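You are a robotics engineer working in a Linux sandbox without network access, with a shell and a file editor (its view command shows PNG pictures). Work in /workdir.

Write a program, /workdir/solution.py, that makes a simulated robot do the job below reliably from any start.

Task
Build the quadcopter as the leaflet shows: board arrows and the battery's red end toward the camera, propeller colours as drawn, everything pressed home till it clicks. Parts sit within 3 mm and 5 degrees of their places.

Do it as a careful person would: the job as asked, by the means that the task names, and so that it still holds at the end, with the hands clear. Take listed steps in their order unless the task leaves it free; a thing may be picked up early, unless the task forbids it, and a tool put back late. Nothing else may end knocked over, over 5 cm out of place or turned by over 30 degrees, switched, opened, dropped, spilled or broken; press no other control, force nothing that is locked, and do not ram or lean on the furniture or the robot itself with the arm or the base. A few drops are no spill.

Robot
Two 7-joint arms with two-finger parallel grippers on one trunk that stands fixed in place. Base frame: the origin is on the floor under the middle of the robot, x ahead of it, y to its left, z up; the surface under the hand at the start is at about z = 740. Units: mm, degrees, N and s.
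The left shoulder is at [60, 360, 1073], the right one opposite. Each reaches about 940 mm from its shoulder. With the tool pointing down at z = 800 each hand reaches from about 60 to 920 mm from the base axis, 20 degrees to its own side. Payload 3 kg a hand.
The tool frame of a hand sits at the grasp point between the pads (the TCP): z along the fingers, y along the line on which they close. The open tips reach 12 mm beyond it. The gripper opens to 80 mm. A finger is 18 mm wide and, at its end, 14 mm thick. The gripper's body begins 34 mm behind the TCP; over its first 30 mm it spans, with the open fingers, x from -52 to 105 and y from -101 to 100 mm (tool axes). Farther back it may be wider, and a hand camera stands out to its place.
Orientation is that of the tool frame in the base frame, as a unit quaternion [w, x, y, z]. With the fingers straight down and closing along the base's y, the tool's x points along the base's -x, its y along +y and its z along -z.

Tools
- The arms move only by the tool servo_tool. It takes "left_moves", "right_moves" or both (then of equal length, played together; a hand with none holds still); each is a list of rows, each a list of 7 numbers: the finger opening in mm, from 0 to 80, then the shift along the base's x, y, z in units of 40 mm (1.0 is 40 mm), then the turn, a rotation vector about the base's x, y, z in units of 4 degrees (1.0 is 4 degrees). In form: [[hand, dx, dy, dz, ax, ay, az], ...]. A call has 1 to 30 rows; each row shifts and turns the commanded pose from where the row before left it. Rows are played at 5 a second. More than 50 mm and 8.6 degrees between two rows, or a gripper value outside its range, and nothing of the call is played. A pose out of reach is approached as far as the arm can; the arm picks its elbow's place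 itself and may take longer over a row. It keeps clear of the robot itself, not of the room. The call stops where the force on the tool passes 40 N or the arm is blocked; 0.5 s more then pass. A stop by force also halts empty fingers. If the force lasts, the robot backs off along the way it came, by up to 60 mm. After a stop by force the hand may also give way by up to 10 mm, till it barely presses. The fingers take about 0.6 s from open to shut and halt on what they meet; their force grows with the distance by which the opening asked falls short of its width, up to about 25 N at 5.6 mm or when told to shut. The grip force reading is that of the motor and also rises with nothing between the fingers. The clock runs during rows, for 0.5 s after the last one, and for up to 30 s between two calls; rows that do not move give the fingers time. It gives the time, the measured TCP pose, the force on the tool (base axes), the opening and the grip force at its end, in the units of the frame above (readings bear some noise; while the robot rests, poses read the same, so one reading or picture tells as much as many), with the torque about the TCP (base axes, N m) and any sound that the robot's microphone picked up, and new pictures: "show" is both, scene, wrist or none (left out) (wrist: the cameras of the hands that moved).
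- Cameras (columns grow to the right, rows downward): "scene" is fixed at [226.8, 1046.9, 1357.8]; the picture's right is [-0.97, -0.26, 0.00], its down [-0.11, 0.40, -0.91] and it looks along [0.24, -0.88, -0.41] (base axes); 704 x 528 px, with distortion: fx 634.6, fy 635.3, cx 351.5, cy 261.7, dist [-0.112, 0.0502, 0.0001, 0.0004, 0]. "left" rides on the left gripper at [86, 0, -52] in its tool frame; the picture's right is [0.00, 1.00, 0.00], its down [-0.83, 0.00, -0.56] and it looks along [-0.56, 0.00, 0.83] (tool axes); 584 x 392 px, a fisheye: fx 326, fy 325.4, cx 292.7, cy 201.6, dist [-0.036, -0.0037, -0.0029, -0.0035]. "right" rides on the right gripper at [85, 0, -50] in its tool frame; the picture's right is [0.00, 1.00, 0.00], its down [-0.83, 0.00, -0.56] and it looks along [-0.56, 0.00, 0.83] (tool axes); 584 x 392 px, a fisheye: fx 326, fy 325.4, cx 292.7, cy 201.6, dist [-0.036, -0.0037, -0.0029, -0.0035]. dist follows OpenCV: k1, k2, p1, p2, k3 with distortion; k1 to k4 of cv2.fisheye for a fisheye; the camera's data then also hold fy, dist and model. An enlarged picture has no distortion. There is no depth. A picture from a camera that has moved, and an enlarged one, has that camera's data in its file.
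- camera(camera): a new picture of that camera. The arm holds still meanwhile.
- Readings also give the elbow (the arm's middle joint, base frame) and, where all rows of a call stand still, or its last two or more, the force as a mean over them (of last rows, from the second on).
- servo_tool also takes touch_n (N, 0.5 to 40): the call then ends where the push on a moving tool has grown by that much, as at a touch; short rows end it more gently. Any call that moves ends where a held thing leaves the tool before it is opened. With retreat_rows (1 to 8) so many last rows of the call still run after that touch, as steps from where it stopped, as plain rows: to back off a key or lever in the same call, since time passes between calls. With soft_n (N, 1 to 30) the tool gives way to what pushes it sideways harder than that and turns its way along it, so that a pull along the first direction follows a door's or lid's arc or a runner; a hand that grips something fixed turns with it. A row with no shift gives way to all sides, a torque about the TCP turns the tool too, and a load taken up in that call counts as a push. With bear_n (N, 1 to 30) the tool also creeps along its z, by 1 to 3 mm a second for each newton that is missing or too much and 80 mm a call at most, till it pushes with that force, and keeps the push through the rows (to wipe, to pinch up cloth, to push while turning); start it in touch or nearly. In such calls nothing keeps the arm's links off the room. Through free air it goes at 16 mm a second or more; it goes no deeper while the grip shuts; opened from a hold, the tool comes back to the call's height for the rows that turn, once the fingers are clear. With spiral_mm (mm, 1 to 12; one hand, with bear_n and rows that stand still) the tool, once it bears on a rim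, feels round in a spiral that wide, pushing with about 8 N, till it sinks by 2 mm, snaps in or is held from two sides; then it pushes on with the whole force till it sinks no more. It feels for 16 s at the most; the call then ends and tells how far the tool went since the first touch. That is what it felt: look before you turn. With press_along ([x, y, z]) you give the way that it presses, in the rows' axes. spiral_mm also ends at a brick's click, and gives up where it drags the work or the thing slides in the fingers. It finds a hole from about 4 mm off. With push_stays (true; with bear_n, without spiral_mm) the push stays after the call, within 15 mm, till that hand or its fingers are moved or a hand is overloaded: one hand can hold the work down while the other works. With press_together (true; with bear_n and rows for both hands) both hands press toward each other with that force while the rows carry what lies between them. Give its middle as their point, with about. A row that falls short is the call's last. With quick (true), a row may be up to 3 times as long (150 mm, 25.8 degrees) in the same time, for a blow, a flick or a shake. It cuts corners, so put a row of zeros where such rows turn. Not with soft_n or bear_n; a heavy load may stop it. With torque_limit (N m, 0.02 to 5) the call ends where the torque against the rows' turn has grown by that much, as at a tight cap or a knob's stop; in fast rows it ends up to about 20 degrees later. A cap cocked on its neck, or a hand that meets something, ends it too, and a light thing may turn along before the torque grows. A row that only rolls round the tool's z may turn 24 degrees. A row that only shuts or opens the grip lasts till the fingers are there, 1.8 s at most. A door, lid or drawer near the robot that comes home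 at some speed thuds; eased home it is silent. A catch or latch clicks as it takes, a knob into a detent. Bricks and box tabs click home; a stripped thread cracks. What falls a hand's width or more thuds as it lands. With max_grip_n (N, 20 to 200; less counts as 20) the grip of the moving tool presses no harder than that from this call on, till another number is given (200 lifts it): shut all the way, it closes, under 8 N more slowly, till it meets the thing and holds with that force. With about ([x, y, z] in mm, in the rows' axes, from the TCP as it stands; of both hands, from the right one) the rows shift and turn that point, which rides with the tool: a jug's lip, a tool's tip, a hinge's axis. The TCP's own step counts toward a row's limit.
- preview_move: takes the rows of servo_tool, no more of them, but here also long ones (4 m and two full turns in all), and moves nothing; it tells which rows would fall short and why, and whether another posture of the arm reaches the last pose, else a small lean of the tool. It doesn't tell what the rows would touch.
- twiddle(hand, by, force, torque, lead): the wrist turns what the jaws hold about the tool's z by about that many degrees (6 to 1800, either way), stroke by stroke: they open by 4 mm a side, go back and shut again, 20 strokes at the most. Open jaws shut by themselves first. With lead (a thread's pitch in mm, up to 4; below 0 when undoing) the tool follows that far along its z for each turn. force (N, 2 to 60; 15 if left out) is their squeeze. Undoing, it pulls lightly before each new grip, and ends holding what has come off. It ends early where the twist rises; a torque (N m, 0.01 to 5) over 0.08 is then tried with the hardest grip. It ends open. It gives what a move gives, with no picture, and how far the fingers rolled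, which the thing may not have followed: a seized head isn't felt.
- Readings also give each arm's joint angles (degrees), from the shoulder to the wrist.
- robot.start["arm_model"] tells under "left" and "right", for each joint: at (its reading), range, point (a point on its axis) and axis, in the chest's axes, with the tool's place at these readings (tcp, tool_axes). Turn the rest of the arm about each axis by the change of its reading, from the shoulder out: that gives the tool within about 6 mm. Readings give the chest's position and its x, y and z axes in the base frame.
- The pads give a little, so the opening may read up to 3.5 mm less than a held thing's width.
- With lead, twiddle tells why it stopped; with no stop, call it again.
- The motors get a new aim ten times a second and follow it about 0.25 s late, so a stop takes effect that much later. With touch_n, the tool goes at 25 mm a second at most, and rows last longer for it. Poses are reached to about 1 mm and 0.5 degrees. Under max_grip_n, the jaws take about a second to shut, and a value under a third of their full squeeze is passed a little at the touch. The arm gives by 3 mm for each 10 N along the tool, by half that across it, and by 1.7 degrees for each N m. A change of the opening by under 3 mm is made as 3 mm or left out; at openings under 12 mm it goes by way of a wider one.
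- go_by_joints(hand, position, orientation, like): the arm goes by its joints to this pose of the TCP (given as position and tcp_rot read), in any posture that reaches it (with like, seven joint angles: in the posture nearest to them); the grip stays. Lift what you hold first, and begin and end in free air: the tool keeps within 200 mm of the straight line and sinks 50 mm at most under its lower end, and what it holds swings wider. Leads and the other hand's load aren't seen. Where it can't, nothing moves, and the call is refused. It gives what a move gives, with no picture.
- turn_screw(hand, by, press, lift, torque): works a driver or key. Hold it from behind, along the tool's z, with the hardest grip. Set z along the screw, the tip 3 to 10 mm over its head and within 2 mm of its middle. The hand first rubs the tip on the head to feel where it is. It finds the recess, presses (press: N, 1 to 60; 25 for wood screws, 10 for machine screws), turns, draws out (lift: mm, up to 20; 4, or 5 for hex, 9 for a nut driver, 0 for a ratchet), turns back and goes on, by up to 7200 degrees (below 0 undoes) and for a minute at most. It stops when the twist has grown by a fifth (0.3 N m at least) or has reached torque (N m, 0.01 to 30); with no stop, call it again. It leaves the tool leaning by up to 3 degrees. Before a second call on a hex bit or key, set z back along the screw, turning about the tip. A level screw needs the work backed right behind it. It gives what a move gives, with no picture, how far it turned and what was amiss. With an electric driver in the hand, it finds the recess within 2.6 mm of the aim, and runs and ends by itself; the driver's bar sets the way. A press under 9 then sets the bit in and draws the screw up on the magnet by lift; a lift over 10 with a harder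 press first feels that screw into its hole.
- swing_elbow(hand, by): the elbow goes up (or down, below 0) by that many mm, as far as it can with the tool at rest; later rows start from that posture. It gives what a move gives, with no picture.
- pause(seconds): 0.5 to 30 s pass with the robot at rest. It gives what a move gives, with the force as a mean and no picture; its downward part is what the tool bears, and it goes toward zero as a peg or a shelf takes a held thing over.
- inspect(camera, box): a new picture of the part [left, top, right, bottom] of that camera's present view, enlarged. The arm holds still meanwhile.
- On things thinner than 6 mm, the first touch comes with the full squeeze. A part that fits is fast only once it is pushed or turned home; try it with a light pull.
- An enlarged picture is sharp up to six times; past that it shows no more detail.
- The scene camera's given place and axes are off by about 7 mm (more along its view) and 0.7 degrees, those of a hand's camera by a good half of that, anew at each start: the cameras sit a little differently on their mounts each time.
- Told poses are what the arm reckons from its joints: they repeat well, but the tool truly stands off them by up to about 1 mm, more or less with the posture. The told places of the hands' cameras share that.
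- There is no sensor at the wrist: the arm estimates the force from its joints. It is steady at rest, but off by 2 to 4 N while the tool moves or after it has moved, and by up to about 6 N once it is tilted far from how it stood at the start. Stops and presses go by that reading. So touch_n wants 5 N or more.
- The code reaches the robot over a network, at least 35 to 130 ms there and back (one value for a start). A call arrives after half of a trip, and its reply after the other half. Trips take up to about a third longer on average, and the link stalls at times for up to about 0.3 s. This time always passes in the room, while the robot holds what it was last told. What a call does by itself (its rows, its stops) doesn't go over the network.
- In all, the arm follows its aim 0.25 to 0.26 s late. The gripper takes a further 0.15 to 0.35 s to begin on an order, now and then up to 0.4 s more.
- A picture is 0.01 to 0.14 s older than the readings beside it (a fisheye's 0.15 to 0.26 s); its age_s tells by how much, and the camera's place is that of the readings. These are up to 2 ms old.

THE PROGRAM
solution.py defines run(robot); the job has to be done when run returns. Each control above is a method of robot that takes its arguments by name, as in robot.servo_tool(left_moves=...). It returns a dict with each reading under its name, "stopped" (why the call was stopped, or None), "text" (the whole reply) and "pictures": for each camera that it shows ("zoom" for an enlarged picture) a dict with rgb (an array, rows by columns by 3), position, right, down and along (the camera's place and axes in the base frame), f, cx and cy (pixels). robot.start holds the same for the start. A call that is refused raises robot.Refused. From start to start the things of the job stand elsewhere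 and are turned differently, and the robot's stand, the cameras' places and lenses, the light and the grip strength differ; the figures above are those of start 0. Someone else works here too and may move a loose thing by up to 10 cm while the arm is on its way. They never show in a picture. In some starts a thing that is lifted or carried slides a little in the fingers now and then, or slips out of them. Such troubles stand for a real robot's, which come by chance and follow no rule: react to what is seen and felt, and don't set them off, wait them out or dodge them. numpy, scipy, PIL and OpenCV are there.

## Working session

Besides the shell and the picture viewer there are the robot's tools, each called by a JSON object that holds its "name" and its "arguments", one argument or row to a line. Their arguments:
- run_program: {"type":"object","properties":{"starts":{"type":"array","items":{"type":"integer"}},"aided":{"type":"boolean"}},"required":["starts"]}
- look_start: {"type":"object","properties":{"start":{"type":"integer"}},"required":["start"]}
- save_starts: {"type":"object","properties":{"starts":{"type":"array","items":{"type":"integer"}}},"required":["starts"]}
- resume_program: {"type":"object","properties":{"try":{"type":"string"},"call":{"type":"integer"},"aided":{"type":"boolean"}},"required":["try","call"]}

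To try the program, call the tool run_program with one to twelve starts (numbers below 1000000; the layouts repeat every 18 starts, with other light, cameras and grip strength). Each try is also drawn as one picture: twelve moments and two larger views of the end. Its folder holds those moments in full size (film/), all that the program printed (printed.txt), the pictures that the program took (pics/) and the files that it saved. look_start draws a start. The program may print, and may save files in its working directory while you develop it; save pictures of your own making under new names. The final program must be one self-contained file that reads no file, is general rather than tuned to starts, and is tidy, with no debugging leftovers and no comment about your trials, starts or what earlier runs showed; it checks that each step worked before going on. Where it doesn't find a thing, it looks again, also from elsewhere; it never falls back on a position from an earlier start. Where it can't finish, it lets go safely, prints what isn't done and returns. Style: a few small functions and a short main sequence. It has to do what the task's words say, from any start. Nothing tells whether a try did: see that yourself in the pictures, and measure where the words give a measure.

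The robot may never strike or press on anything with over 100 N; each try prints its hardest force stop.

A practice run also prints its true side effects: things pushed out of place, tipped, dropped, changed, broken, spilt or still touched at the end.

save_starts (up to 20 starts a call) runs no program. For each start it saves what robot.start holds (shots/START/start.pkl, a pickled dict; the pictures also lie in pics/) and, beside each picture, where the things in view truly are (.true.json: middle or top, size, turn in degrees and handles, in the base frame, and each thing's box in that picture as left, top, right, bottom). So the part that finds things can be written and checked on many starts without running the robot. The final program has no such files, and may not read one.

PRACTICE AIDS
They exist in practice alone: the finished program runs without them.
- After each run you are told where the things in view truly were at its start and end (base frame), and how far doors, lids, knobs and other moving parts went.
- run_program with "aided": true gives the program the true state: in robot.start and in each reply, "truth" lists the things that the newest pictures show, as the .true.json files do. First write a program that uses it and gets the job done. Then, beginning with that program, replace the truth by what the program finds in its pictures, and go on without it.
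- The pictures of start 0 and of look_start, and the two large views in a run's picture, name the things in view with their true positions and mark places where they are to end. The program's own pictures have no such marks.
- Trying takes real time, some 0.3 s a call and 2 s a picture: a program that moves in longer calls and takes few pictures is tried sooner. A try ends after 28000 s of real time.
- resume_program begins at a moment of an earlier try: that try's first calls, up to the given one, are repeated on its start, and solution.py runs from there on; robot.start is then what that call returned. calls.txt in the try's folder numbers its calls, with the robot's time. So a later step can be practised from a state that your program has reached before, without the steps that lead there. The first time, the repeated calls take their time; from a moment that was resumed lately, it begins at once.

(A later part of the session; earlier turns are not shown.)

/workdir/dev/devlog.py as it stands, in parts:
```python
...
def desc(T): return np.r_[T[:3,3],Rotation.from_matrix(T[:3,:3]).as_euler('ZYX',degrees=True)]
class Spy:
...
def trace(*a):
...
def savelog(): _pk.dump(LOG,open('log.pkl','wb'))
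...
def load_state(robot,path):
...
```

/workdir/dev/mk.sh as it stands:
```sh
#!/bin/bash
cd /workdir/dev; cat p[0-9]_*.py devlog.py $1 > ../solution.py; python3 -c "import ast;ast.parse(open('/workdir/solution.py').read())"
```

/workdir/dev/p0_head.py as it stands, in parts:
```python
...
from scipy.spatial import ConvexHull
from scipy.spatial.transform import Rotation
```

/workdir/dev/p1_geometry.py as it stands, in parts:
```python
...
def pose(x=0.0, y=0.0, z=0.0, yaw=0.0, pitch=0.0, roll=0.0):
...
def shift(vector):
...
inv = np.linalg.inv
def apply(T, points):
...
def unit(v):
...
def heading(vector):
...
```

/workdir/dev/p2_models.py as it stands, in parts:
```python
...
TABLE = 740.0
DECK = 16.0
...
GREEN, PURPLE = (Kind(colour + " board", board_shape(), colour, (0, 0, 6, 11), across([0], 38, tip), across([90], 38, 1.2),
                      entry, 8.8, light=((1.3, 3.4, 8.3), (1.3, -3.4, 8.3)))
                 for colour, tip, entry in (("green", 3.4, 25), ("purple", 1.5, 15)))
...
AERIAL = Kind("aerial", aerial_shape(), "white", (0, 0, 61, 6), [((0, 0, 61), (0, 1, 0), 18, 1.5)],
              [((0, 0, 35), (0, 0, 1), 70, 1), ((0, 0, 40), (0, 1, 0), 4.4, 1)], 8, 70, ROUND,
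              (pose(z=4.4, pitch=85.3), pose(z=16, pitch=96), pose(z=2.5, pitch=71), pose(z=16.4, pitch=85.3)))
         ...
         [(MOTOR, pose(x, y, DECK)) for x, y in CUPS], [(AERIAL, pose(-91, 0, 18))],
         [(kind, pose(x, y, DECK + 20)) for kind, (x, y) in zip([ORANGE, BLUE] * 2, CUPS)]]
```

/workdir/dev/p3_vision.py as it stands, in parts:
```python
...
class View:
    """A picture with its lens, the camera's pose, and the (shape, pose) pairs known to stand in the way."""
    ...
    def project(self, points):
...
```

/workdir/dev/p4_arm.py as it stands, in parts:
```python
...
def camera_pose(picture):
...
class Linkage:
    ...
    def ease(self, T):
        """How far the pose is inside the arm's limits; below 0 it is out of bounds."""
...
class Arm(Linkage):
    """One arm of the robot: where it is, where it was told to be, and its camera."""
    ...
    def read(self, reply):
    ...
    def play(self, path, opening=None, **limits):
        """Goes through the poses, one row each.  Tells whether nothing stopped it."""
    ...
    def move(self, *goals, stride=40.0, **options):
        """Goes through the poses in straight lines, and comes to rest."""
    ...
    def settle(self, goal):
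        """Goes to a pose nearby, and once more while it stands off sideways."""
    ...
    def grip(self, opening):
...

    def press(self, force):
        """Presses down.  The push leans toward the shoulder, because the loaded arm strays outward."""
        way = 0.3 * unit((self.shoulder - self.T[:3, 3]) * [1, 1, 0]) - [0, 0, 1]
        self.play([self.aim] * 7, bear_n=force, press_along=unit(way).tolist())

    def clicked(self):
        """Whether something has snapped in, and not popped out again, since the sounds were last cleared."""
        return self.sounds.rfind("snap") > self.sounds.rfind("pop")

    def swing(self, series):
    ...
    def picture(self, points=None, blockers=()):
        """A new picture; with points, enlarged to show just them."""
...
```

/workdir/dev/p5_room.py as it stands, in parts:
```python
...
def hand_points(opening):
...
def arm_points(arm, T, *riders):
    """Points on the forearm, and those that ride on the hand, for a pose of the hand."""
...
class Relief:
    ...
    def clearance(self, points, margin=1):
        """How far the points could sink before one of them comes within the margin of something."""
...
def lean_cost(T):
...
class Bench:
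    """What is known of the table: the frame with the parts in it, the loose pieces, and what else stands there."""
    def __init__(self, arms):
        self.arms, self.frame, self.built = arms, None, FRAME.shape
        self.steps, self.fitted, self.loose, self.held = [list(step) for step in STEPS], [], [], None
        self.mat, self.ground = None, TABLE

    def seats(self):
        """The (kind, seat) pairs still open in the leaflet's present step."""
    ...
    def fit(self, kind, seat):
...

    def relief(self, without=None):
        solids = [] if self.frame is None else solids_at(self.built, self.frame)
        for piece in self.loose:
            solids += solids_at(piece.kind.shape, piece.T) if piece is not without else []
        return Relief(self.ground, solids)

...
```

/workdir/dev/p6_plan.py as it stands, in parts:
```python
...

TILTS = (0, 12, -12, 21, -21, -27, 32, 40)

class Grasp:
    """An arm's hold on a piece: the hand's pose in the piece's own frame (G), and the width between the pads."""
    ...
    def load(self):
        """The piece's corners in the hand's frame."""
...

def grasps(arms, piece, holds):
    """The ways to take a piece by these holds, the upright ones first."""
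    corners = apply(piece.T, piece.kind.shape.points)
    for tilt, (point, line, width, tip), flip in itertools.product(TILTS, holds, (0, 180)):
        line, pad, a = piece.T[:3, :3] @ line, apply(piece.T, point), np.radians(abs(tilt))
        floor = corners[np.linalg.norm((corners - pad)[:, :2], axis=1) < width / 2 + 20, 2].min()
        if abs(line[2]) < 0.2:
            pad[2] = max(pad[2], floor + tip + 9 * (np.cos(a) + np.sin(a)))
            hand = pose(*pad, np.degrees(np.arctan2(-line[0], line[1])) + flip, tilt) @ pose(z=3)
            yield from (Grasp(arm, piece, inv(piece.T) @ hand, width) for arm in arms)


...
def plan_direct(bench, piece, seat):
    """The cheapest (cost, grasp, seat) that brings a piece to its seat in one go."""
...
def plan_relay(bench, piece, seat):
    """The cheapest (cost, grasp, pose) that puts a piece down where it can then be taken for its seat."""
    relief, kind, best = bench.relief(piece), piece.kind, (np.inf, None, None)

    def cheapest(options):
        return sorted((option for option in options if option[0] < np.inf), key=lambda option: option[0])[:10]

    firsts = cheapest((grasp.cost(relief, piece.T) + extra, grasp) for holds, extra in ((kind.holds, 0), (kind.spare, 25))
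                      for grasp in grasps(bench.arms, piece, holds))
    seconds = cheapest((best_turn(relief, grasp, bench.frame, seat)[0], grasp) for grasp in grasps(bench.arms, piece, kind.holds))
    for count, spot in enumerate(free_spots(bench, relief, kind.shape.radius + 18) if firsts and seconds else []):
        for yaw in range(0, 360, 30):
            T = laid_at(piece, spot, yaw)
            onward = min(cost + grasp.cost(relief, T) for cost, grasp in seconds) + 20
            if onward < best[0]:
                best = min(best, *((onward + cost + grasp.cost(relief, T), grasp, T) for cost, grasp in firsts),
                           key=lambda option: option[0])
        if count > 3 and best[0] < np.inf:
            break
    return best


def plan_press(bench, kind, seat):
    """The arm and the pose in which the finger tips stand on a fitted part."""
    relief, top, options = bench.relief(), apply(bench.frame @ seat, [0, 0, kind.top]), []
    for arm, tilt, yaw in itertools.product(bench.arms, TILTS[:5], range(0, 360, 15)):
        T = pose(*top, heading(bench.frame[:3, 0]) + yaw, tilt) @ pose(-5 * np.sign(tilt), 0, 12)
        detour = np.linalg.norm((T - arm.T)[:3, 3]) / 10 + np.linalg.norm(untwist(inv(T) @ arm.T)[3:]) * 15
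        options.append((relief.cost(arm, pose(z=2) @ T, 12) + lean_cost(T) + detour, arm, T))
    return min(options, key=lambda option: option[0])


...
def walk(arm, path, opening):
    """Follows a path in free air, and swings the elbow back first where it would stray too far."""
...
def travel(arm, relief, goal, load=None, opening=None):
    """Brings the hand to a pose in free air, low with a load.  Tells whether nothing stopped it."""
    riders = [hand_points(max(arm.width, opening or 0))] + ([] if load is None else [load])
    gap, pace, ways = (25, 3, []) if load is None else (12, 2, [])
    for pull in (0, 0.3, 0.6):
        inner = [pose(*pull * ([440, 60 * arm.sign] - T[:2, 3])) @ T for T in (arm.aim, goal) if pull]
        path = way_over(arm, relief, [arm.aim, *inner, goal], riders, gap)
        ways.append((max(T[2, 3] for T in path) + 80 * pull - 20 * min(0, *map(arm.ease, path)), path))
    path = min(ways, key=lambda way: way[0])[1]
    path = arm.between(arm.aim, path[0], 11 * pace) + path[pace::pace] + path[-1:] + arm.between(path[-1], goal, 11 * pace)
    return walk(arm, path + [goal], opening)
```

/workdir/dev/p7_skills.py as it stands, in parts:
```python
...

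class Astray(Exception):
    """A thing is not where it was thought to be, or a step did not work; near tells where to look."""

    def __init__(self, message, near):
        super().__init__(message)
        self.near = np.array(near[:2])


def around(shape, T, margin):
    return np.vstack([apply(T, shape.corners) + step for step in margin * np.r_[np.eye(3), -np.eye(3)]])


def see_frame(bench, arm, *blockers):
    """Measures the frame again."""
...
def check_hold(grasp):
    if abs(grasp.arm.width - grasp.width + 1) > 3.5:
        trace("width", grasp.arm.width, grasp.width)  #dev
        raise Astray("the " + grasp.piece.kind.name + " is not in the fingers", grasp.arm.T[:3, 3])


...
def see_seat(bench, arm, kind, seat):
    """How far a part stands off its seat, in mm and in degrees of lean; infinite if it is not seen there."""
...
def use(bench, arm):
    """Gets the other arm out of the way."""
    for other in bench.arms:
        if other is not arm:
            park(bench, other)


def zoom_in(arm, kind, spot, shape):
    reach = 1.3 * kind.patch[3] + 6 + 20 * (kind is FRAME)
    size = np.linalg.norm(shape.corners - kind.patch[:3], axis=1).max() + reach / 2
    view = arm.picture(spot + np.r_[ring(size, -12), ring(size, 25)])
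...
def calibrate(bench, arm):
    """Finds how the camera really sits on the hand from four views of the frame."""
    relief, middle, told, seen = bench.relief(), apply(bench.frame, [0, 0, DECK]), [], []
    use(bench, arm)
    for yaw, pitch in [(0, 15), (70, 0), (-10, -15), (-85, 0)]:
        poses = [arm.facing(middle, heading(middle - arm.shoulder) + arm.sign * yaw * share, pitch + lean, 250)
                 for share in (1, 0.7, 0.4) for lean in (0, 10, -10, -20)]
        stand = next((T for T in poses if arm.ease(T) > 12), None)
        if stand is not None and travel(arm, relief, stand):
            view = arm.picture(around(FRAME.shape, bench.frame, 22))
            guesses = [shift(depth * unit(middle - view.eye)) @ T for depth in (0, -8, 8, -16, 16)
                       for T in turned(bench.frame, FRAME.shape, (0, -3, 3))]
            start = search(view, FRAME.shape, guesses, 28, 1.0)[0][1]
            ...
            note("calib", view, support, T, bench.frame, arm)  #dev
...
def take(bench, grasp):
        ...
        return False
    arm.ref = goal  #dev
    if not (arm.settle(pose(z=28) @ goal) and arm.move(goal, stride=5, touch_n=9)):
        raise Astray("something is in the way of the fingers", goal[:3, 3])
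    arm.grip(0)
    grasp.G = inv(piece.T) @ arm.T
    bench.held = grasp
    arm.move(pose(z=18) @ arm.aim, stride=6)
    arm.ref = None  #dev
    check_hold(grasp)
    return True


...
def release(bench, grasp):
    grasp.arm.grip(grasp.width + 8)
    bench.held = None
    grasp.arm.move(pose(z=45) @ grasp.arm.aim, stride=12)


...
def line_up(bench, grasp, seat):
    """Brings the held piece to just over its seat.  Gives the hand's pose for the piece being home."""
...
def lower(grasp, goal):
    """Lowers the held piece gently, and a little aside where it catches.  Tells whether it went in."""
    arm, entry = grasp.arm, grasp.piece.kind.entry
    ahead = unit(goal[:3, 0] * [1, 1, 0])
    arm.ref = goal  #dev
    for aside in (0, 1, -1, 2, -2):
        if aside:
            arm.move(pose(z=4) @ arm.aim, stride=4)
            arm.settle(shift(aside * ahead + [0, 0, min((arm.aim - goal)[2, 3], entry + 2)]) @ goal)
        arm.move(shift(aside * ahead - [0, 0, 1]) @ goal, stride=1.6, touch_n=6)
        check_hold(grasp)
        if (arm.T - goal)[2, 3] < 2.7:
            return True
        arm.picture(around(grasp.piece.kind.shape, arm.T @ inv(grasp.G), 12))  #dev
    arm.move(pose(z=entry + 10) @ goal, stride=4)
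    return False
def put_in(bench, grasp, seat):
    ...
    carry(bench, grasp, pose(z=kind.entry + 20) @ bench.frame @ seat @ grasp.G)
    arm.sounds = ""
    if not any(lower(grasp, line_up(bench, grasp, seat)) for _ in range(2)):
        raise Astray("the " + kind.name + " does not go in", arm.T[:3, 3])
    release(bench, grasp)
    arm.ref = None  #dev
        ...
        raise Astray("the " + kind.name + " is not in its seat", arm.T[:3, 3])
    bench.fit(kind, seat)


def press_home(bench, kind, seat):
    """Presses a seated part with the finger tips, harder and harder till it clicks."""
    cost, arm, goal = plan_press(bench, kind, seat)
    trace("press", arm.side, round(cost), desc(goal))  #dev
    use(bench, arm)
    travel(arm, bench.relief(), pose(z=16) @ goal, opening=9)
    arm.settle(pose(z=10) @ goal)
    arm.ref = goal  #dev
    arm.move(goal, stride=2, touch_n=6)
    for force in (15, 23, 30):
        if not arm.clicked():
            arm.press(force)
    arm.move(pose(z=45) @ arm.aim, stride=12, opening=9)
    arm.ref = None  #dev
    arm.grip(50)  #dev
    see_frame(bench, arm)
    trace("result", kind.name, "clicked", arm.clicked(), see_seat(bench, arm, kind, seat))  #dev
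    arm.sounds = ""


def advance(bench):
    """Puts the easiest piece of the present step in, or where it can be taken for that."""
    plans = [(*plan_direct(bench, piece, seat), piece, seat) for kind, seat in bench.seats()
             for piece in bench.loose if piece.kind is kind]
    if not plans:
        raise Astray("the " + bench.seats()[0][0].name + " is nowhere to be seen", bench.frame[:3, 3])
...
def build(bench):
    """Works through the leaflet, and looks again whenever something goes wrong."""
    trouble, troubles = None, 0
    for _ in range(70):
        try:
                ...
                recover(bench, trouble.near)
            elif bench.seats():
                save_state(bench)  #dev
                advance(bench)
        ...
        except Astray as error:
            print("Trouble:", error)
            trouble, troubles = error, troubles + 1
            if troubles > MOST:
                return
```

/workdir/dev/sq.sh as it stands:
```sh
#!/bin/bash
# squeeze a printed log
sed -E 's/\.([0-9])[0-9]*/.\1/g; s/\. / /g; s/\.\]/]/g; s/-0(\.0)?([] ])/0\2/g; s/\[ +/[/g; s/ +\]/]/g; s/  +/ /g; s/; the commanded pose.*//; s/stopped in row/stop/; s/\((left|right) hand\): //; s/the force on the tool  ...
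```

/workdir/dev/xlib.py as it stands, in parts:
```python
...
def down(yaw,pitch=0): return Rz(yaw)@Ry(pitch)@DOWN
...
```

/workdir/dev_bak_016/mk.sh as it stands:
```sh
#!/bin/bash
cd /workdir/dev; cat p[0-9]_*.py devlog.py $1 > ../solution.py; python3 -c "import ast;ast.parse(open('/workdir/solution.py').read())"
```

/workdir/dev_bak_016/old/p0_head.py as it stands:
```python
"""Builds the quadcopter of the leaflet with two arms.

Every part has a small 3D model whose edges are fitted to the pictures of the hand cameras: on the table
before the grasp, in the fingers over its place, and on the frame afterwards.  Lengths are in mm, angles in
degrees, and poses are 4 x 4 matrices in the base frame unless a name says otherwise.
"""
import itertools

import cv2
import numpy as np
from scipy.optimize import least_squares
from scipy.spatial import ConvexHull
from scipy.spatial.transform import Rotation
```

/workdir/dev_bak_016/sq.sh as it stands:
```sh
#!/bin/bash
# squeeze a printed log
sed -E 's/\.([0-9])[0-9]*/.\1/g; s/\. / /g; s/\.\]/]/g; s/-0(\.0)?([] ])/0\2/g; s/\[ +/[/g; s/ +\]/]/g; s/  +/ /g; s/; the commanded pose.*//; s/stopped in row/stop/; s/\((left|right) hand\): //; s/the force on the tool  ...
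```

View /workdir/pics/v.png

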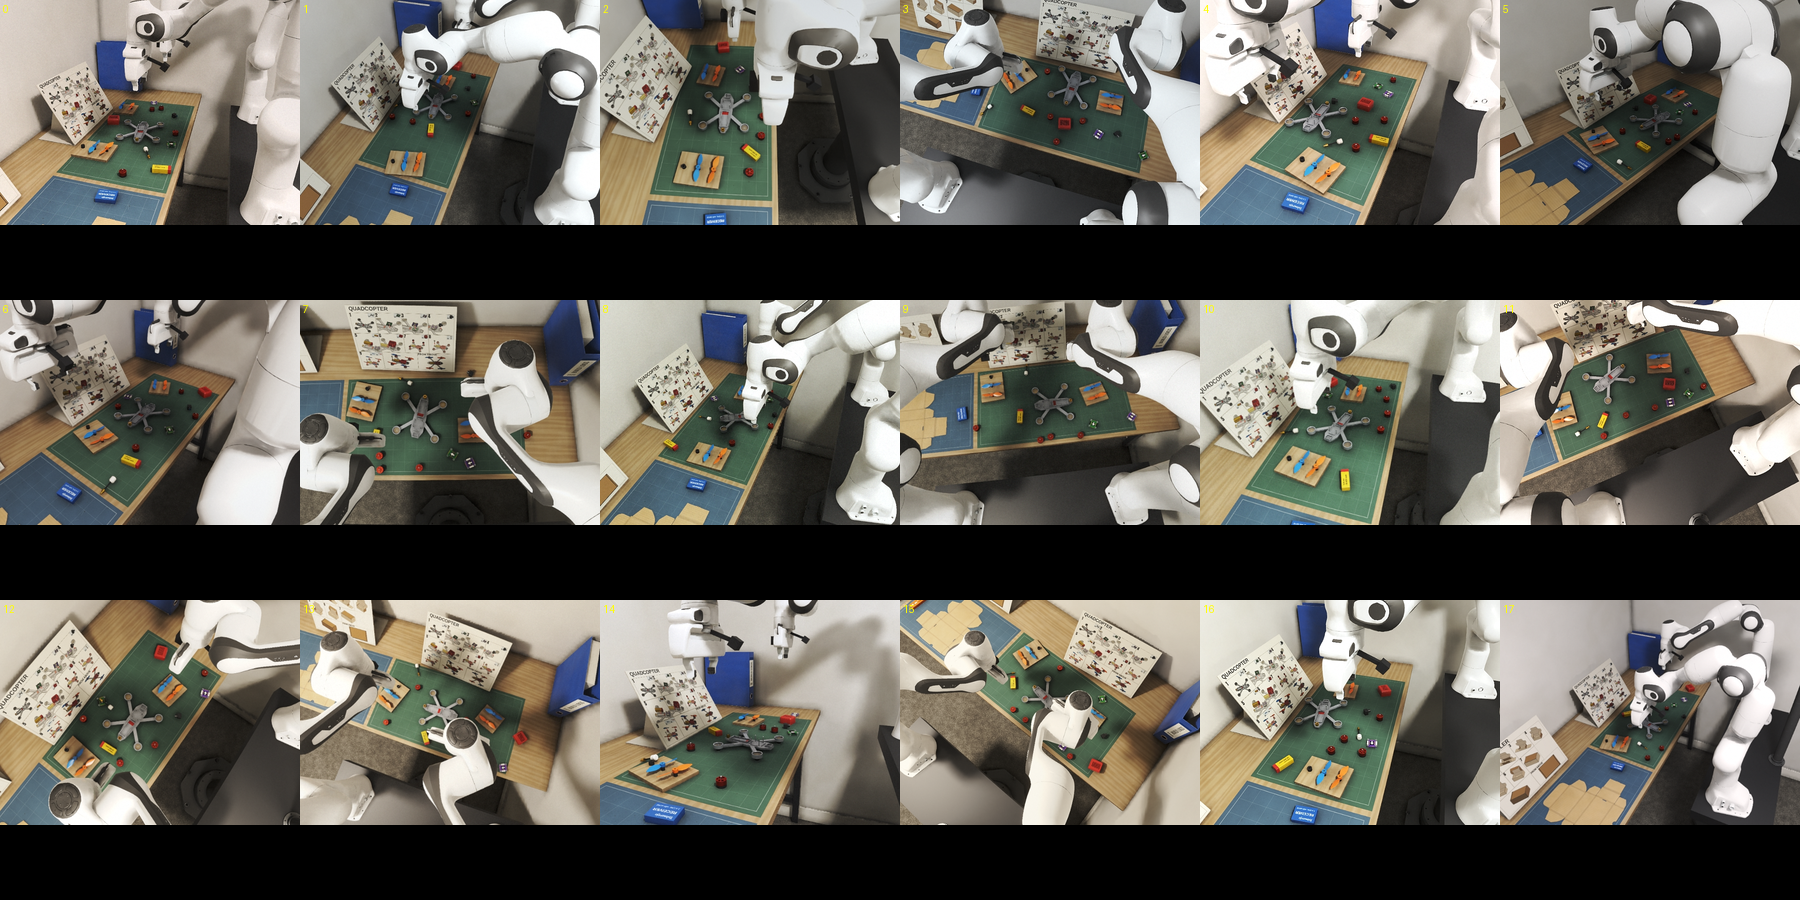

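```bash
cd /workdir/dev; ls ../runs/012_start*/state* ; cat > plans.py <<'E'
from core import *
import time
def walkthrough(b,verbose=True):
    bad=0
    while b.seats():
        t=time.process_time()
        plans=[(*plan_direct(b,piece,seat),piece,seat) for kind,seat in b.seats() for piece in b.loose if piece.kind is kind]
        if not plans: print('  missing',b.seats()[0][0].name); b.fit(*b.seats()[0]); continue
        cost,grasp,ts,piece,seat=min(plans,key=lambda p:p[0])
        s=f'{piece.kind.name} {desc(piece.T)[:4].round()} direct {cost:.0f}'
        if cost>(150 if piece.kind is AERIAL else 60):
            r=plan_relay(b,piece,seat); s+=f' relay {r[0]:.0f}'
            if r[0]<cost:
                s+=f' {r[1].arm.side} {desc(piece.T@r[1].G).round()} -> {desc(r[2])[:4].round()}'
                piece.T=r[2]; cost,grasp,ts=plan_direct(b,piece,seat); s+=f' then {cost:.0f}'
        if grasp is not None: s+=f' {grasp.arm.side} {desc(piece.T@grasp.G)[3:5].round()} {desc(b.frame@ts@grasp.G)[3:5].round()}'
        b.loose.remove(piece); b.fit(piece.kind,seat if ts is None else ts)
        pc=plan_press(b,piece.kind,seat)
        if verbose or cost>45 or 'relay' in s or pc[0]>200: print(' ',s,'press',round(min(pc[0],999)),f'{time.process_time()-t:.1f}s',flush=True)
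if __name__=='__main__':
    for p in sys.argv[1:]:
        print(p); walkthrough(load_state(None,p),False)
E
python3 plans.py ../runs/012_start*/state*
```

```text
../runs/012_start1/state_63.pkl
../runs/012_start14/state_58.pkl
../runs/012_start16/state_68.pkl
../runs/012_start8/state_61.pkl
../runs/012_start1/state_63.pkl
  aerial [ 888.   40.  745. -122.] direct inf relay inf press 50 0.7s
  blue propeller [ 737. -229.  764.   93.] direct 59 right [ 93. -21.] [ 96. -21.] press 66 0.4s
../runs/012_start14/state_58.pkl
  aerial [896. 184. 743. 179.] direct 111 left [ -2. -12.] [-169.   59.] press 40 0.3s
../runs/012_start16/state_68.pkl
  battery [702. 372. 740.  63.] direct inf relay inf press 57 0.4s
  aerial [509. 105. 744. 106.] direct inf relay 144 right [489. 162. 753. 110.   0.   0.] -> [494.  -4. 745.  76.] then 123 right [80. 40.] [ -0. -45.] press 52 1.8s
  orange propeller [493. 377. 764.  81.] direct inf relay inf press 61 0.5s
  blue propeller [548. 373. 764.  84.] direct inf relay inf press 61 0.4s
../runs/012_start8/state_61.pkl
  purple board [846. -28. 740.  47.] direct inf relay inf press 79 0.3s
  aerial [850. 141. 745. 176.] direct inf relay 172 left [809. 142. 755. 178.  12.   0.] -> [ 548.  -60.  745. -124.] then 113 left [-122.   40.] [-91. -45.] press 50 1.6s
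```

```bash
cd /workdir/dev; cat > t1.py <<'E'
from core import *
for run,name in (('012_start8/state_61','purple board'),('012_start1/state_63','aerial')):
    b=load_state(None,f'../runs/{run}.pkl'); p=next(p for p in b.loose if p.kind.name==name); rel=b.relief(p)
    print(name,desc(p.T),'frame',desc(b.frame)[:4],[ (q.kind.name,q.T[:2,3].round()) for q in b.loose if 0<np.linalg.norm((q.T-p.T)[:2,3])<150])
    c=apply(p.T,p.kind.holds[0][0]); print('ground along x',[int(b.ground[int(x-150),int(c[1]+900)]-740) for x in range(820,1000,10)])
    for arm in b.arms:
        h=heading(c-arm.shoulder); print(arm.side,'heading',round(h),'dist',round(np.linalg.norm((c-arm.shoulder)[:2])))
        for flip in (0,180):
          for off in (-50,-25,0,25,50):
            row=[]
            for tilt in (12,17,21,27,32,40):
                a=np.radians(tilt); T=pose(*c[:2],741.5+9*(np.cos(a)+np.sin(a)),h+off+flip,tilt if flip else -tilt)@pose(z=3)
                w=p.kind.holds[0][2]
                row.append(f'{min(arm.ease(T),arm.ease(pose(z=50)@T)):5.0f}/{rel.clearance(arm_points(arm,T,hand_points(w),hand_points(w+11))):4.0f}')
            print('   ',round(h+off+flip),*row)
E
python3 t1.py
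```

```text
purple board [845.62 -28.05 740.11  47.21   0.01  -0.12] frame [658.72  88.38 740.13  28.48] []
ground along x [0, 0, 0, 0, 0, 0, 0, 0, 23, 36, 50, 64, 78, 91, 105, 119, 133, 146]
left heading -26 dist 876
    -76   -55/ -41   -46/ -39   -40/ -38   -32/ -38   -26/ -41   -20/ -46
    -51   -45/ -19   -32/ -15   -24/ -11   -12/ -20    -5/ -28     3/ -40
    -26   -41/   2   -28/   2   -18/   2    -6/ -10     2/  -6    -2/ -24
    -1   -45/   2   -32/   2   -24/   2   -12/   2    -5/  -6     3/ -19
    24   -55/   2   -46/   2   -40/   2   -32/  -4   -26/ -14   -20/ -30
    104   -55/ -41   -46/ -39   -40/ -38   -32/ -38   -26/ -41   -20/ -46
    129   -45/ -19   -32/ -15   -37/ -11   -49/  -7   -68/  -4   -39/  -0
    154   -41/   2   -28/   2   -18/   2    -6/   3     2/   3    -2/   3
    179   -45/   1   -32/   2   -24/   2   -12/   3    -5/   3     3/   3
    204   -55/   2   -46/   2   -40/   2   -32/   3   -26/   3   -20/   3
right heading 23 dist 853
    -27   -32/   2   -23/   2   -17/   1    -9/ -10    -4/ -24     2/ -40
    -2   -22/   2    -9/   2    -1/   2    10/   2    16/  -6    22/ -19
    23   -18/   2    -5/   2     5/   2    17/  -4    15/ -14   -23/ -30
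    48   -22/ -17    -9/ -12    -1/  -8    10/  -4    16/  -6    22/ -19
    73   -32/ -41   -23/ -37   -17/ -36    -9/ -38    -4/ -38     2/ -43
    153   -32/   2   -23/   2   -17/   2    -9/   3    -4/   3     2/   3
    178   -22/   1    -9/   2    -1/   2    10/   3    16/   3    22/   3
    203   -18/   1    -5/   2     5/   2    17/   3    15/   3   -23/   3
    228   -24/ -17   -30/ -12   -41/  -8   -63/  -4   -59/  -2   -14/   3
    253   -40/ -41   -31/ -37   -23/ -36    -9/ -38    -4/ -38     2/ -43
aerial [ 888.09   40.13  744.57 -122.4    85.35    2.27] frame [684.51 -29.41 740.14 -84.08] [('motor', array([861., 117.]))]
ground along x [0, 0, 0, 0, 0, 0, 0, 0, 17, 31, 45, 58, 72, 86, 100, 113, 127, 141]
left heading -25 dist 875
    -75   -54/ -47   -45/ -45   -39/ -44   -31/ -46   -26/ -47   -19/ -52
    -50   -44/ -25   -32/ -20   -23/ -19   -11/ -14    -4/ -24     3/ -40
    -25   -40/   2   -27/  -4   -17/ -10    -5/ -20     3/ -28    -3/ -40
    0   -44/   2   -32/   2   -23/   2   -11/   2    -4/  -6     3/ -19
    25   -54/   2   -45/   2   -39/   2   -31/  -8   -26/ -18   -19/ -34
    105   -54/ -47   -45/ -45   -39/ -44   -31/ -46   -26/ -47   -19/ -52
    130   -44/ -25   -32/ -20   -37/ -19   -49/ -13   -69/ -10   -37/  -5
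    155   -40/   1   -27/   2   -17/   2    -5/   3     3/   3    -3/   3
    180   -44/  -3   -32/   2   -23/   2   -11/   3    -4/   3     3/   3
    205   -54/  -2   -45/   2   -39/   2   -31/   3   -26/   3   -19/   3
right heading 24 dist 867
    -26   -46/   2   -37/  -4   -31/ -10   -23/ -20   -18/ -28   -11/ -40
    -1   -36/   2   -24/   2   -15/   2    -4/   2     3/  -6    10/ -22
    24   -32/   2   -19/   2    -9/   2     3/  -8    11/ -18   -11/ -28
    49   -36/ -22   -24/ -17   -15/ -14    -4/ -16     3/ -24    10/ -40
    74   -46/ -44   -37/ -42   -31/ -39   -23/ -41   -18/ -44   -11/ -49
    154   -46/   1   -37/   2   -31/   2   -23/   3   -18/   3   -11/   3
    179   -36/  -4   -24/   2   -15/   2    -4/   3     3/   3    10/   3
    204   -32/  -2   -19/   2    -9/   2     3/   3    11/   3   -11/   3
    229   -36/ -22   -30/ -17   -37/ -14   -54/ -10   -70/  -4   -26/  -0
    254   -46/ -44   -37/ -42   -31/ -39   -23/ -41   -18/ -44   -11/ -49
```

```bash
cd /workdir; ls runs; grep -l "left the tool" runs/*/printed.txt runs/*/trace.txt 2>/dev/null; for f in $(grep -l "left the tool" runs/*/printed.txt); do echo $f; grep -B4 -A1 "left the tool" $f | dev/sq.sh | cut -c1-200; done
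```

```text
002_start7
003_start7
004_start7
005_start7
006_start7
007_start7
008_start7
009_start7
010_start7
011_start16
011_start2
012_start1
012_start14
012_start16
012_start8
013_start2
014_start2
015_start2
016_start2
runs/009_start7/printed.txt
runs/009_start7/printed.txt
[63 107s] put True
[63 107s] == camera 12 right [800.7 -106.1 760.4 58 -12 0] [534.6 132.0 776.3 166.4 -12 0]
[66 117s] piece camera 0.9 [-0.1 1 -0.2 -0.3 0.0 0.0]
[71 123s] take True 18.1
[72 126s] r {} d F [2.4 0.2 0.3] w 0.0 ['stop 10 the held thing left the tool
[73 126s] load camera 0.7 [11.8 1.0 3.7 -0.1 -11.9 0.3]
--
[142 239s] put False
[142 239s] == motor 0 right [398 117 759.8 99 0 0] [515.5 53.6 775.5 86.3 0.0 0]
[144 246s] piece motor 0.9 [0.7 1.2 -0.5 -0.4 0 0]
[148 252s] take True 26.3
[149 254s] r {} d F [0.2 -0.7 -0.5] w 0.0 ['stop 6 the held thing left the tool
[150 254s] load motor 0.3 [-0.9 8.8 -4.9 -0.7 -7.2 14.6]
```

```bash
cd /workdir/dev; python3 - <<'E'
def sub(f,*pairs):
    s=open(f).read()
    for a,b in pairs:
        assert s.count(a)==1,(f,a,s.count(a))
        s=s.replace(a,b)
    open(f,'w').write(s)
open('ed.py','w').write('''def sub(f,*pairs):
    s=open(f).read()
    for a,b in pairs:
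        assert s.count(a)==1,(f,a,s.count(a))
        s=s.replace(a,b)
    open(f,'w').write(s)
''')
sub('p2_models.py',('pose(x, y, DECK + 20))','pose(x, y, DECK + 20.6))'))
sub('p6_plan.py',
('TILTS = (0, 12, -12, 21, -21, -27, 32, 40)','TILTS = (0, 12, -12, 21, -21, 27, -27, 33, 40)'),
('''def grasps(arms, piece, holds):
    """The ways to take a piece by these holds, the upright ones first."""
''','''def grasps(arms, piece, holds, skew=0):
    """The ways to take a piece by these holds, the upright ones first; with a skew the fingers close at a slant."""
'''),
('''            hand = pose(*pad, np.degrees(np.arctan2(-line[0], line[1])) + flip, tilt) @ pose(z=3)
            yield from (Grasp(arm, piece, inv(piece.T) @ hand, width) for arm in arms)
''','''            hand = pose(*pad, heading(line) - 90 + flip + skew, tilt) @ pose(z=3)
            span = (width + 18 * np.sin(np.radians(abs(skew)))) / np.cos(np.radians(skew))
            yield from (Grasp(arm, piece, inv(piece.T) @ hand, span) for arm in arms if span < 74)
'''),
('''    firsts = cheapest((grasp.cost(relief, piece.T) + extra, grasp) for holds, extra in ((kind.holds, 0), (kind.spare, 25))
                      for grasp in grasps(bench.arms, piece, holds))
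''','''    firsts = []
    for skew in (0, 12, 24, 34):
        firsts = firsts or cheapest((grasp.cost(relief, piece.T) + extra, grasp) for side in {skew, -skew}
                                    for holds, extra in ((kind.holds, 0), (kind.spare, 25))
                                    for grasp in grasps(bench.arms, piece, holds, side))
'''))
E
python3 plans.py ../runs/012_start{1,8}/state*
```

```text
../runs/012_start1/state_63.pkl
  aerial [ 888.   40.  745. -122.] direct inf relay 302 right [ 864.    6.  756. -149.   40.   -0.] -> [565. -63. 745. 178.] then 113 left [175.  40.] [-64. -45.] press 50 1.6s
  blue propeller [ 737. -229.  764.   93.] direct 59 right [ 93. -21.] [ 96. -21.] press 66 0.4s
../runs/012_start8/state_61.pkl
  purple board [846. -28. 740.  47.] direct inf relay 92 right [845. -29. 756.  35. -21.   0.] -> [560. -30. 740. 107.] then 16 left [-73.   0.] [-152.    0.] press 79 0.9s
  aerial [850. 141. 745. 176.] direct inf relay 172 left [809. 142. 755. 178.  12.   0.] -> [ 548.  -60.  745. -124.] then 113 left [-122.   40.] [-91. -45.] press 50 1.6s
```

```bash
cd /workdir/dev; python3 - <<'E'
from ed import sub
sub('p4_arm.py',
('''    def press(self, force):
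        """Presses down.  The push leans toward the shoulder, because the loaded arm strays outward."""
        way = 0.3 * unit((self.shoulder - self.T[:3, 3]) * [1, 1, 0]) - [0, 0, 1]
        self.play([self.aim] * 7, bear_n=force, press_along=unit(way).tolist())
''','''    def press(self, force):
        """Presses down.  The push leans toward the shoulder, because the loaded arm strays outward."""
        way = unit(0.3 * unit((self.shoulder - self.T[:3, 3]) * [1, 1, 0]) - [0, 0, 1])
        if force <= 30:
            self.play([self.aim] * 7, bear_n=force, press_along=way.tolist())
        else:
            self.move(pose(z=2) @ self.aim, stride=2)
            self.move(shift(17 * way) @ self.aim, stride=0.6, touch_n=force)
'''))
sub('p6_plan.py',
('''    """Brings the hand to a pose in free air, low with a load.  Tells whether nothing stopped it."""''','''    """Brings the hand to a pose in free air, low with a load."""'''),
('''    return walk(arm, path + [goal], opening)
''','''    if not walk(arm, path + [goal], opening):
        raise Astray("the hand was stopped on its way", arm.T[:3, 3])
'''),
('''    """The arm and the pose in which the finger tips stand on a fitted part."""''','''    """The cost, the arm and the hand's pose on the frame in which the finger tips stand on a fitted part."""'''),
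('+ lean_cost(T) + detour, arm, T))','+ lean_cost(T) + detour, arm, inv(bench.frame) @ T))'))
s=open('p7_skills.py').read()
a=s.index('class Astray'); b=s.index('def around')
cls=s[a:b]; s=s[:a]+s[b:]; open('p7_skills.py','w').write(s)
sub('p0_head.py',('from scipy.spatial.transform import Rotation\n','from scipy.spatial.transform import Rotation\n\n\n'+cls.rstrip()+'\n'))
sub('p7_skills.py',
('''    if abs(grasp.arm.width - grasp.width + 1) > 3.5:
        trace("width", grasp.arm.width, grasp.width)  #dev
''','''    if grasp.arm.width < 1.5:
'''),
('''        if stand is not None and travel(arm, relief, stand):
''','''        if stand is not None:
            travel(arm, relief, stand)
'''),
('''    arm.ref = goal  #dev
    if not (arm.settle(pose(z=28)''','''    if not (arm.settle(pose(z=28)'''),
('''    arm.move(pose(z=18) @ arm.aim, stride=6)
    arm.ref = None  #dev
''','''    arm.move(pose(z=18) @ arm.aim, stride=6)
    trace("   took", arm.width, grasp.width)  #dev
'''),
('''    grasp.arm.grip(grasp.width + 8)
''','''    grasp.arm.grip(grasp.arm.width + 9)
'''),
('''    ahead = unit(goal[:3, 0] * [1, 1, 0])
    arm.ref = goal  #dev
    for aside in (0, 1, -1, 2, -2):
        if aside:
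            arm.move(pose(z=4) @ arm.aim, stride=4)
            arm.settle(shift(aside * ahead + [0, 0, min((arm.aim - goal)[2, 3], entry + 2)]) @ goal)
        arm.move(shift(aside * ahead - [0, 0, 1]) @ goal, stride=1.6, touch_n=6)
''','''    arm.ref = goal  #dev
    for aside in [(0, 0), (1, 0), (-1, 0), (0, 1), (0, -1), (2, 0), (-2, 0)]:
        target = shift(apply(pose(yaw=heading(goal[:3, 1]) - 90), [*aside, 0])) @ goal
        if any(aside):
            arm.move(pose(z=4) @ arm.aim, stride=4)
            arm.settle(pose(z=min((arm.aim - goal)[2, 3], entry + 2)) @ target)
        arm.move(pose(z=-1) @ target, stride=1.6, touch_n=6)
'''),
('''        arm.picture(around(grasp.piece.kind.shape, arm.T @ inv(grasp.G), 12))  #dev
''',''),
('''    arm.sounds = ""
    if not any(lower(grasp, line_up(bench, grasp, seat)) for _ in range(2)):
        raise Astray("the " + kind.name + " does not go in", arm.T[:3, 3])
''','''    for other in bench.arms:
        other.sounds = ""
    if not any(lower(grasp, line_up(bench, grasp, seat)) for _ in range(2)):
        raise Astray("the " + kind.name + " does not go in", arm.T[:3, 3])
    see_frame(bench, arm, (kind.shape, arm.T @ inv(grasp.G)))
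    if np.linalg.norm((bench.frame @ seat @ grasp.G - arm.T)[:2, 3]) > 4:
        raise Astray("the frame has moved", bench.frame[:3, 3])
'''),
('''    bench.fit(kind, seat)


def press_home''','''    bench.fit(kind, seat)
    bench.unpressed = kind, seat


def press_home'''))
s=open('p7_skills.py').read()
a=s.index('def press_home'); b=s.index('def advance')
s=s[:a]+'''def press_home(bench, kind, seat):
    """Presses a seated part with the finger tips, harder and harder till it clicks, and checks that it is home."""
    cost, arm, place = plan_press(bench, kind, seat)
    trace("press", arm.side, round(cost), desc(bench.frame @ place))  #dev
    use(bench, arm)
    travel(arm, bench.relief(), pose(z=16) @ bench.frame @ place, opening=9)
    see_frame(bench, arm)
    goal = bench.frame @ place
    arm.settle(pose(z=10) @ goal)
    arm.ref = goal  #dev
    arm.move(pose(z=-1) @ goal, stride=2, touch_n=6)
    if (arm.T - goal)[2, 3] > 6:
        raise Astray("something is in the way of the fingers", goal[:3, 3])
    for force in kind.forces:
        if not bench.clicked():
            arm.press(force)
    arm.move(pose(z=45) @ arm.aim, stride=12, opening=50)
    arm.ref = None  #dev
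    see_frame(bench, arm)
    offset, lean = see_seat(bench, arm, kind, seat)
    trace("result", kind.name, "clicked", bench.clicked(), round(offset, 1), round(lean, 1))  #dev
    return bench.clicked() or kind is GREEN


'''+s[b:]
open('p7_skills.py','w').write(s)
E
grep -n "press_home" p7_skills.py
```

```text
278:def press_home(bench, kind, seat):
320:            press_home(bench, piece.kind, turned_seat)
```

```bash
cd /workdir/dev; grep -n -A12 "seat green" ../runs/013_start2/trace.txt | ./sq.sh | cut -c1-150 | head -16; python3 - <<'E'
from ed import sub
sub('p5_room.py',('''        self.mat, self.ground = None, TABLE
''','''        self.mat, self.ground, self.unpressed = None, TABLE, None
'''),
('''    def relief(self, without=None):''','''    def clicked(self):
        return any(arm.clicked() for arm in self.arms)

    def relief(self, without=None):'''))
sub('p7_skills.py',
('''    for force in kind.forces:
''','''    for force in (15, 23, 30) if kind is GREEN else (15, 23, 30, 35):
'''),
('''    return bench.clicked() or kind is GREEN
''','''    if offset > 2.5 or not (bench.clicked() or kind is GREEN):
        raise Astray("the " + kind.name + " has not clicked home", goal[:3, 3])
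    bench.unpressed = None
'''),
('''            press_home(bench, piece.kind, turned_seat)
''',''),
('''            elif bench.seats():
''','''            elif bench.unpressed:
                press_home(bench, *bench.unpressed)
            elif bench.seats():
'''),
('for _ in range(70):','for _ in range(120):'),
('''            print("Trouble:", error)
''','''            print("Trouble:", error)
            trace("TROUBLE", error, error.near)  #dev
'''))
E
cat > e10.py <<'E'


MOST=6
def leaflet(robot):
    p=robot.start['pictures']['scene']; v=View(p['rgb'],p,camera_pose(p))
    px=np.clip(v.project([(x,y,z) for x,z in((860,740),(1150,1010)) for y in(-300,330)]),0,[704,528])
    robot.inspect(camera='scene',box=[int(a) for a in np.r_[px.min(0),px.max(0)]])
def run(robot):
    robot=Spy(robot); b=Bench([Arm(robot,'left'),Arm(robot,'right')])
    try:
        for a in b.arms: a.move(pose(*a.T[:2,3],1120),pose(330,a.sign*350,1130))
        leaflet(robot)
        build(b); use(b,None)
        print('left',[k.name for st in b.steps for k,_ in st],'cpu',round(_time.process_time()))
    finally: savelog()
E
./mk.sh e10.py; cat > brief.sh <<'E'
#!/bin/bash
# one line for each step of a run, and all that went wrong
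for r in "$@"; do echo "## $r"; cat /workdir/runs/$r*/trace.txt | ./sq.sh | awk '
/== /{if(s)print s; s=$0; n=0; next}
/TROUBLE|left the tool|blocked|refused|40 N|thud|pop|crack/{print s; s="   !! "$0; next}
/stop.*touch/&&/touch_n.: 6/{split($0,a,"d \\["); split(a[2],b,"]"); split(b[1],c," "); s=s" |"c[3]; next}
/snap/{match($0,/_n.: [0-9]+/); s=s" snap"substr($0,RSTART+5,RLENGTH-5); next}
/result/{s=s" => "$(NF-2)" "$(NF-1); next}
END{print s}' | sed -E 's/ \[[-0-9. ]*\]( \[[-0-9. ]*\])//' | cut -c1-170; done
E
chmod +x brief.sh; ./brief.sh 016
```

```text
59:[98 144s] seat green board 0.8 [0.1 0.4 -0.4 0.0 0.2 0.0]
60-[98 144s] press left 17 [657.8 17.9 777.2 -90.7 0 0]
61-[101 150s] l {'touch_n': 6} d [0.5 -0.2 0.4] F [1.2 0 3.3] w 8.4
62-[102 152s] l {'bear_n': 15} d [0.4 -0.2 0.3] F [1.6 0.8 14.3] w 8.2
63-[103 154s] l {'bear_n': 23} d [0.4 -0.2 0.3] F [0.7 0.9 24.7] w 8.4
64-[104 156s] l {'bear_n': 30} d [0.4 -0.2 0.3] F [0.8 0.6 31] w 8.2
65-[105 157s] l {} d [-4.2 2.7 26.6] F [0.7 -0.7 -0.6] w 8.2
66-[107 159s] frame 0.6 [-0.7 -0.6 0.1 0 0 0.0]
67:[108 159s] seat green board 0.8 [0 0 -0.4 0.0 0.1 0]
68-[108 159s] result green board clicked False (np.float64(0.4), np.float64(0.1))
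69-[108 159s] == purple board 17 right [615.4 -197.5 753.6 -45.5 0 0] [657.1 18.7 780.0 89.2 0.2 0]
70-[111 169s] piece purple board 0.9 [0 -0.4 -0.3 -0.2 0 -0.1]
71-[119 185s] load purple board 0.7 [0.2 -0.2 0.0 0.0 -0.1 0.0]
72-[120 185s] frame 0.7 [-1.0 0.0 -0.5 -0.1 0.2 0]
73-[124 189s] load purple board 0.7 [0 0.0 0 0 0.0 0]
74-[125 189s] frame 0.7 [-0.2 -0.2 0.1 0.0 0.1 0.0]
## 016
[224 318s] == battery 14 left |4.7 |1.0 |2.0 snap15 => True (np.float64(0.2),
[259 366s] == canopy 14 right |1.3 |2.1 snap23 => True (np.float64(0.3),
[289 415s] == motor 0 right |3.9 |1 snap23 => True (np.float64(0.2),
[324 461s] == motor 0 right |5.0 |0.6 snap15 => True (np.float64(0.4),
[355 502s] == motor 1 left |0.6 snap23 => True (np.float64(0.5),
[387 551s] == motor 9 left |2.3 snap23 => True (np.float64(0.3),
[422 598s] == relay aerial 172 left |
[433 623s] == aerial 115 left |1.4 snap15 => True (np.float64(0.2),
[466 672s] == blue propeller 13 right |2.1 snap23 => True (np.float64(0.7),
[494 719s] == orange propeller 13 right |1.7 snap23 => True (np.float64(1.2),
[521 757s] == blue propeller 22 left |7.8 |7.5 snap15 => True (np.float64(1.2),
[562 816s] == orange propeller 23 left |1.5 |2.2 snap23 => True (np.float64(1.3),
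```

{"name": "run_program", "arguments": {
  "starts": [7,1,8]
}}

```text
start 7: the program ran to its end; ended at 643 s after 436 calls; force stops 2, the hardest at 40 N; side effects: none; picture: runs/017_start7/film.png
truly, at the start (base frame, mm): quadcopter frame middle [611.0, 116.0, 760.0], turned 167.0 degrees; green motor board middle [452.0, -18.0, 745.0], turned 57.0 degrees; purple flight board middle [416.0, -89.0, 745.0], turned 112.0 degrees; black camera middle [804.0, -101.0, 751.0], turned 58.0 degrees; yellow flight battery middle [523.0, 303.0, 750.0], turned 169.0 degrees; red canopy middle [598.0, -303.0, 755.0], turned -21.0 degrees; white aerial middle [775.0, 187.0, 747.0], turned -11.0 degrees; quadcopter motor middle [398.0, 117.0, 754.0], turned 39.0 degrees; quadcopter motor middle [391.0, 278.0, 754.0], turned 152.0 degrees; quadcopter motor middle [525.0, -331.0, 754.0], turned -64.0 degrees; quadcopter motor middle [447.0, 283.0, 754.0], turned -134.0 degrees; orange propeller middle [525.0, -104.0, 768.0], turned -85.0 degrees; orange propeller middle [631.0, 375.0, 768.0], turned -108.0 degrees; blue propeller middle [580.0, -103.0, 768.0], turned -86.0 degrees; blue propeller middle [684.0, 363.0, 768.0], turned -105.0 degrees; short peg board middle [553.0, -103.0, 755.0], turned -89.0 degrees
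truly, at the end (base frame, mm): quadcopter frame middle [610.0, 116.0, 760.0], turned 166.0 degrees; purple flight board middle [577.0, 124.0, 771.0], turned 166.0 degrees; black camera middle [527.0, 136.0, 767.0], turned 166.0 degrees; yellow flight battery middle [645.0, 108.0, 767.0], turned 166.0 degrees; red canopy middle [577.0, 124.0, 772.0], turned 166.0 degrees; white aerial middle [775.0, 187.0, 747.0], turned -11.0 degrees; quadcopter motor middle [514.0, 55.0, 772.0], turned 25.0 degrees; quadcopter motor middle [660.0, 20.0, 772.0], turned 139.0 degrees; quadcopter motor middle [698.0, 179.0, 771.0], turned -78.0 degrees; quadcopter motor middle [553.0, 215.0, 771.0], turned -149.0 degrees; orange propeller middle [525.0, -104.0, 768.0], turned -85.0 degrees; orange propeller middle [631.0, 375.0, 768.0], turned -108.0 degrees; blue propeller middle [580.0, -103.0, 768.0], turned -86.0 degrees; blue propeller middle [684.0, 363.0, 768.0], turned -105.0 degrees
Trouble: the green board has not clicked home
Trouble: the green board has not clicked home
Trouble: the hand was stopped on its way
Trouble: the motor is not in its seat
Trouble: the motor is not in its seat
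Trouble: the motor has moved
Trouble: the motor is out of reach
left ['motor', 'motor', 'aerial', 'orange propeller', 'blue propeller', 'orange propeller', 'blue propeller'] cpu 92

start 1: the program ran to its end; ended at 1231 s after 857 calls; force stops 0; side effects: quad prop2 is still touched; picture: runs/017_start1/film.png
truly, at the start (base frame, mm): quadcopter frame middle [684.0, -27.0, 760.0], turned -84.0 degrees; green motor board middle [503.0, -122.0, 745.0], turned 130.0 degrees; purple flight board middle [822.0, -188.0, 745.0], turned -145.0 degrees; black camera middle [567.0, -215.0, 751.0], turned -2.0 degrees; yellow flight battery middle [645.0, 138.0, 750.0], turned 107.0 degrees; red canopy middle [688.0, -399.0, 755.0], turned 84.0 degrees; white aerial middle [869.0, 12.0, 747.0], turned 129.0 degrees; quadcopter motor middle [565.0, -333.0, 754.0], turned 94.0 degrees; quadcopter motor middle [750.0, 115.0, 754.0], turned 21.0 degrees; quadcopter motor middle [510.0, -25.0, 754.0], turned -99.0 degrees; quadcopter motor middle [861.0, 117.0, 754.0], turned 112.0 degrees; orange propeller middle [683.0, -229.0, 768.0], turned -86.0 degrees; orange propeller middle [626.0, 332.0, 768.0], turned -81.0 degrees; blue propeller middle [738.0, -229.0, 768.0], turned -87.0 degrees; blue propeller middle [679.0, 346.0, 768.0], turned -78.0 degrees; long peg board middle [679.0, 346.0, 755.0], turned -76.0 degrees
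truly, at the end (base frame, mm): quadcopter frame middle [657.0, -25.0, 760.0], turned -84.0 degrees; green motor board middle [660.0, -59.0, 761.0], turned -84.0 degrees; purple flight board middle [660.0, -59.0, 771.0], turned -85.0 degrees; black camera middle [665.0, -111.0, 767.0], turned -84.0 degrees; yellow flight battery middle [653.0, 10.0, 767.0], turned -84.0 degrees; red canopy middle [660.0, -59.0, 772.0], turned 95.0 degrees; white aerial middle [648.0, 61.0, 793.0], turned 131.0 degrees; quadcopter motor middle [568.0, 37.0, 771.0], turned 110.0 degrees; quadcopter motor middle [731.0, 53.0, 771.0], turned 16.0 degrees; quadcopter motor middle [583.0, -112.0, 771.0], turned -93.0 degrees; quadcopter motor middle [746.0, -96.0, 771.0], turned 67.0 degrees; orange propeller middle [746.0, -96.0, 781.0], turned -84.0 degrees; orange propeller middle [568.0, 37.0, 781.0], turned -84.0 degrees; blue propeller middle [330.0, 351.0, 1119.0], turned -13.0 degrees; blue propeller middle [583.0, -112.0, 781.0], turned -84.0 degrees
Trouble: the frame has moved
Trouble: the camera does not go in
Trouble: the camera has moved
Trouble: the frame has moved
Trouble: the hand was stopped on its way
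Trouble: the blue propeller does not go in
Trouble: the frame has moved
left ['blue propeller'] cpu 146

start 8: the program ran to its end; ended at 737 s after 500 calls; force stops 1, the hardest at 40 N; side effects: none; picture: runs/017_start8/film.png
truly, at the start (base frame, mm): quadcopter frame middle [654.0, 85.0, 760.0], turned 29.0 degrees; green motor board middle [558.0, -126.0, 745.0], turned -147.0 degrees; purple flight board middle [847.0, -27.0, 745.0], turned 47.0 degrees; black camera middle [486.0, -2.0, 751.0], turned 153.0 degrees; yellow flight battery middle [865.0, 375.0, 750.0], turned 165.0 degrees; red canopy middle [688.0, -256.0, 755.0], turned -126.0 degrees; white aerial middle [816.0, 143.0, 747.0], turned -75.0 degrees; quadcopter motor middle [511.0, -346.0, 754.0], turned 101.0 degrees; quadcopter motor middle [611.0, 262.0, 754.0], turned -1.0 degrees; quadcopter motor middle [569.0, -192.0, 754.0], turned 171.0 degrees; quadcopter motor middle [483.0, 87.0, 754.0], turned 147.0 degrees; orange propeller middle [672.0, -131.0, 768.0], turned -81.0 degrees; orange propeller middle [620.0, 365.0, 768.0], turned -92.0 degrees; blue propeller middle [727.0, -127.0, 768.0], turned -82.0 degrees; blue propeller middle [675.0, 367.0, 768.0], turned -89.0 degrees; short peg board middle [700.0, -129.0, 755.0], turned -85.0 degrees
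truly, at the end (base frame, mm): quadcopter frame middle [630.0, 82.0, 760.0], turned 29.0 degrees; purple flight board middle [660.0, 98.0, 771.0], turned 29.0 degrees; black camera middle [705.0, 123.0, 767.0], turned 28.0 degrees; yellow flight battery middle [599.0, 65.0, 767.0], turned 29.0 degrees; red canopy middle [660.0, 98.0, 772.0], turned -151.0 degrees; white aerial middle [816.0, 143.0, 747.0], turned -75.0 degrees; quadcopter motor middle [660.0, 192.0, 771.0], turned 33.0 degrees; quadcopter motor middle [528.0, 119.0, 772.0], turned -12.0 degrees; quadcopter motor middle [738.0, 48.0, 771.0], turned -158.0 degrees; quadcopter motor middle [607.0, -24.0, 771.0], turned 135.0 degrees; orange propeller middle [672.0, -131.0, 768.0], turned -81.0 degrees; orange propeller middle [620.0, 365.0, 768.0], turned -92.0 degrees; blue propeller middle [727.0, -127.0, 768.0], turned -82.0 degrees; blue propeller middle [675.0, 367.0, 768.0], turned -89.0 degrees
Trouble: the frame has moved
Trouble: something is in the way of the fingers
Trouble: the motor is not in its seat
Trouble: the motor has moved
Trouble: the motor has moved
Trouble: the hand was stopped on its way
Trouble: the motor has moved
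left ['motor', 'aerial', 'orange propeller', 'blue propeller', 'orange propeller', 'blue propeller'] cpu 107
```

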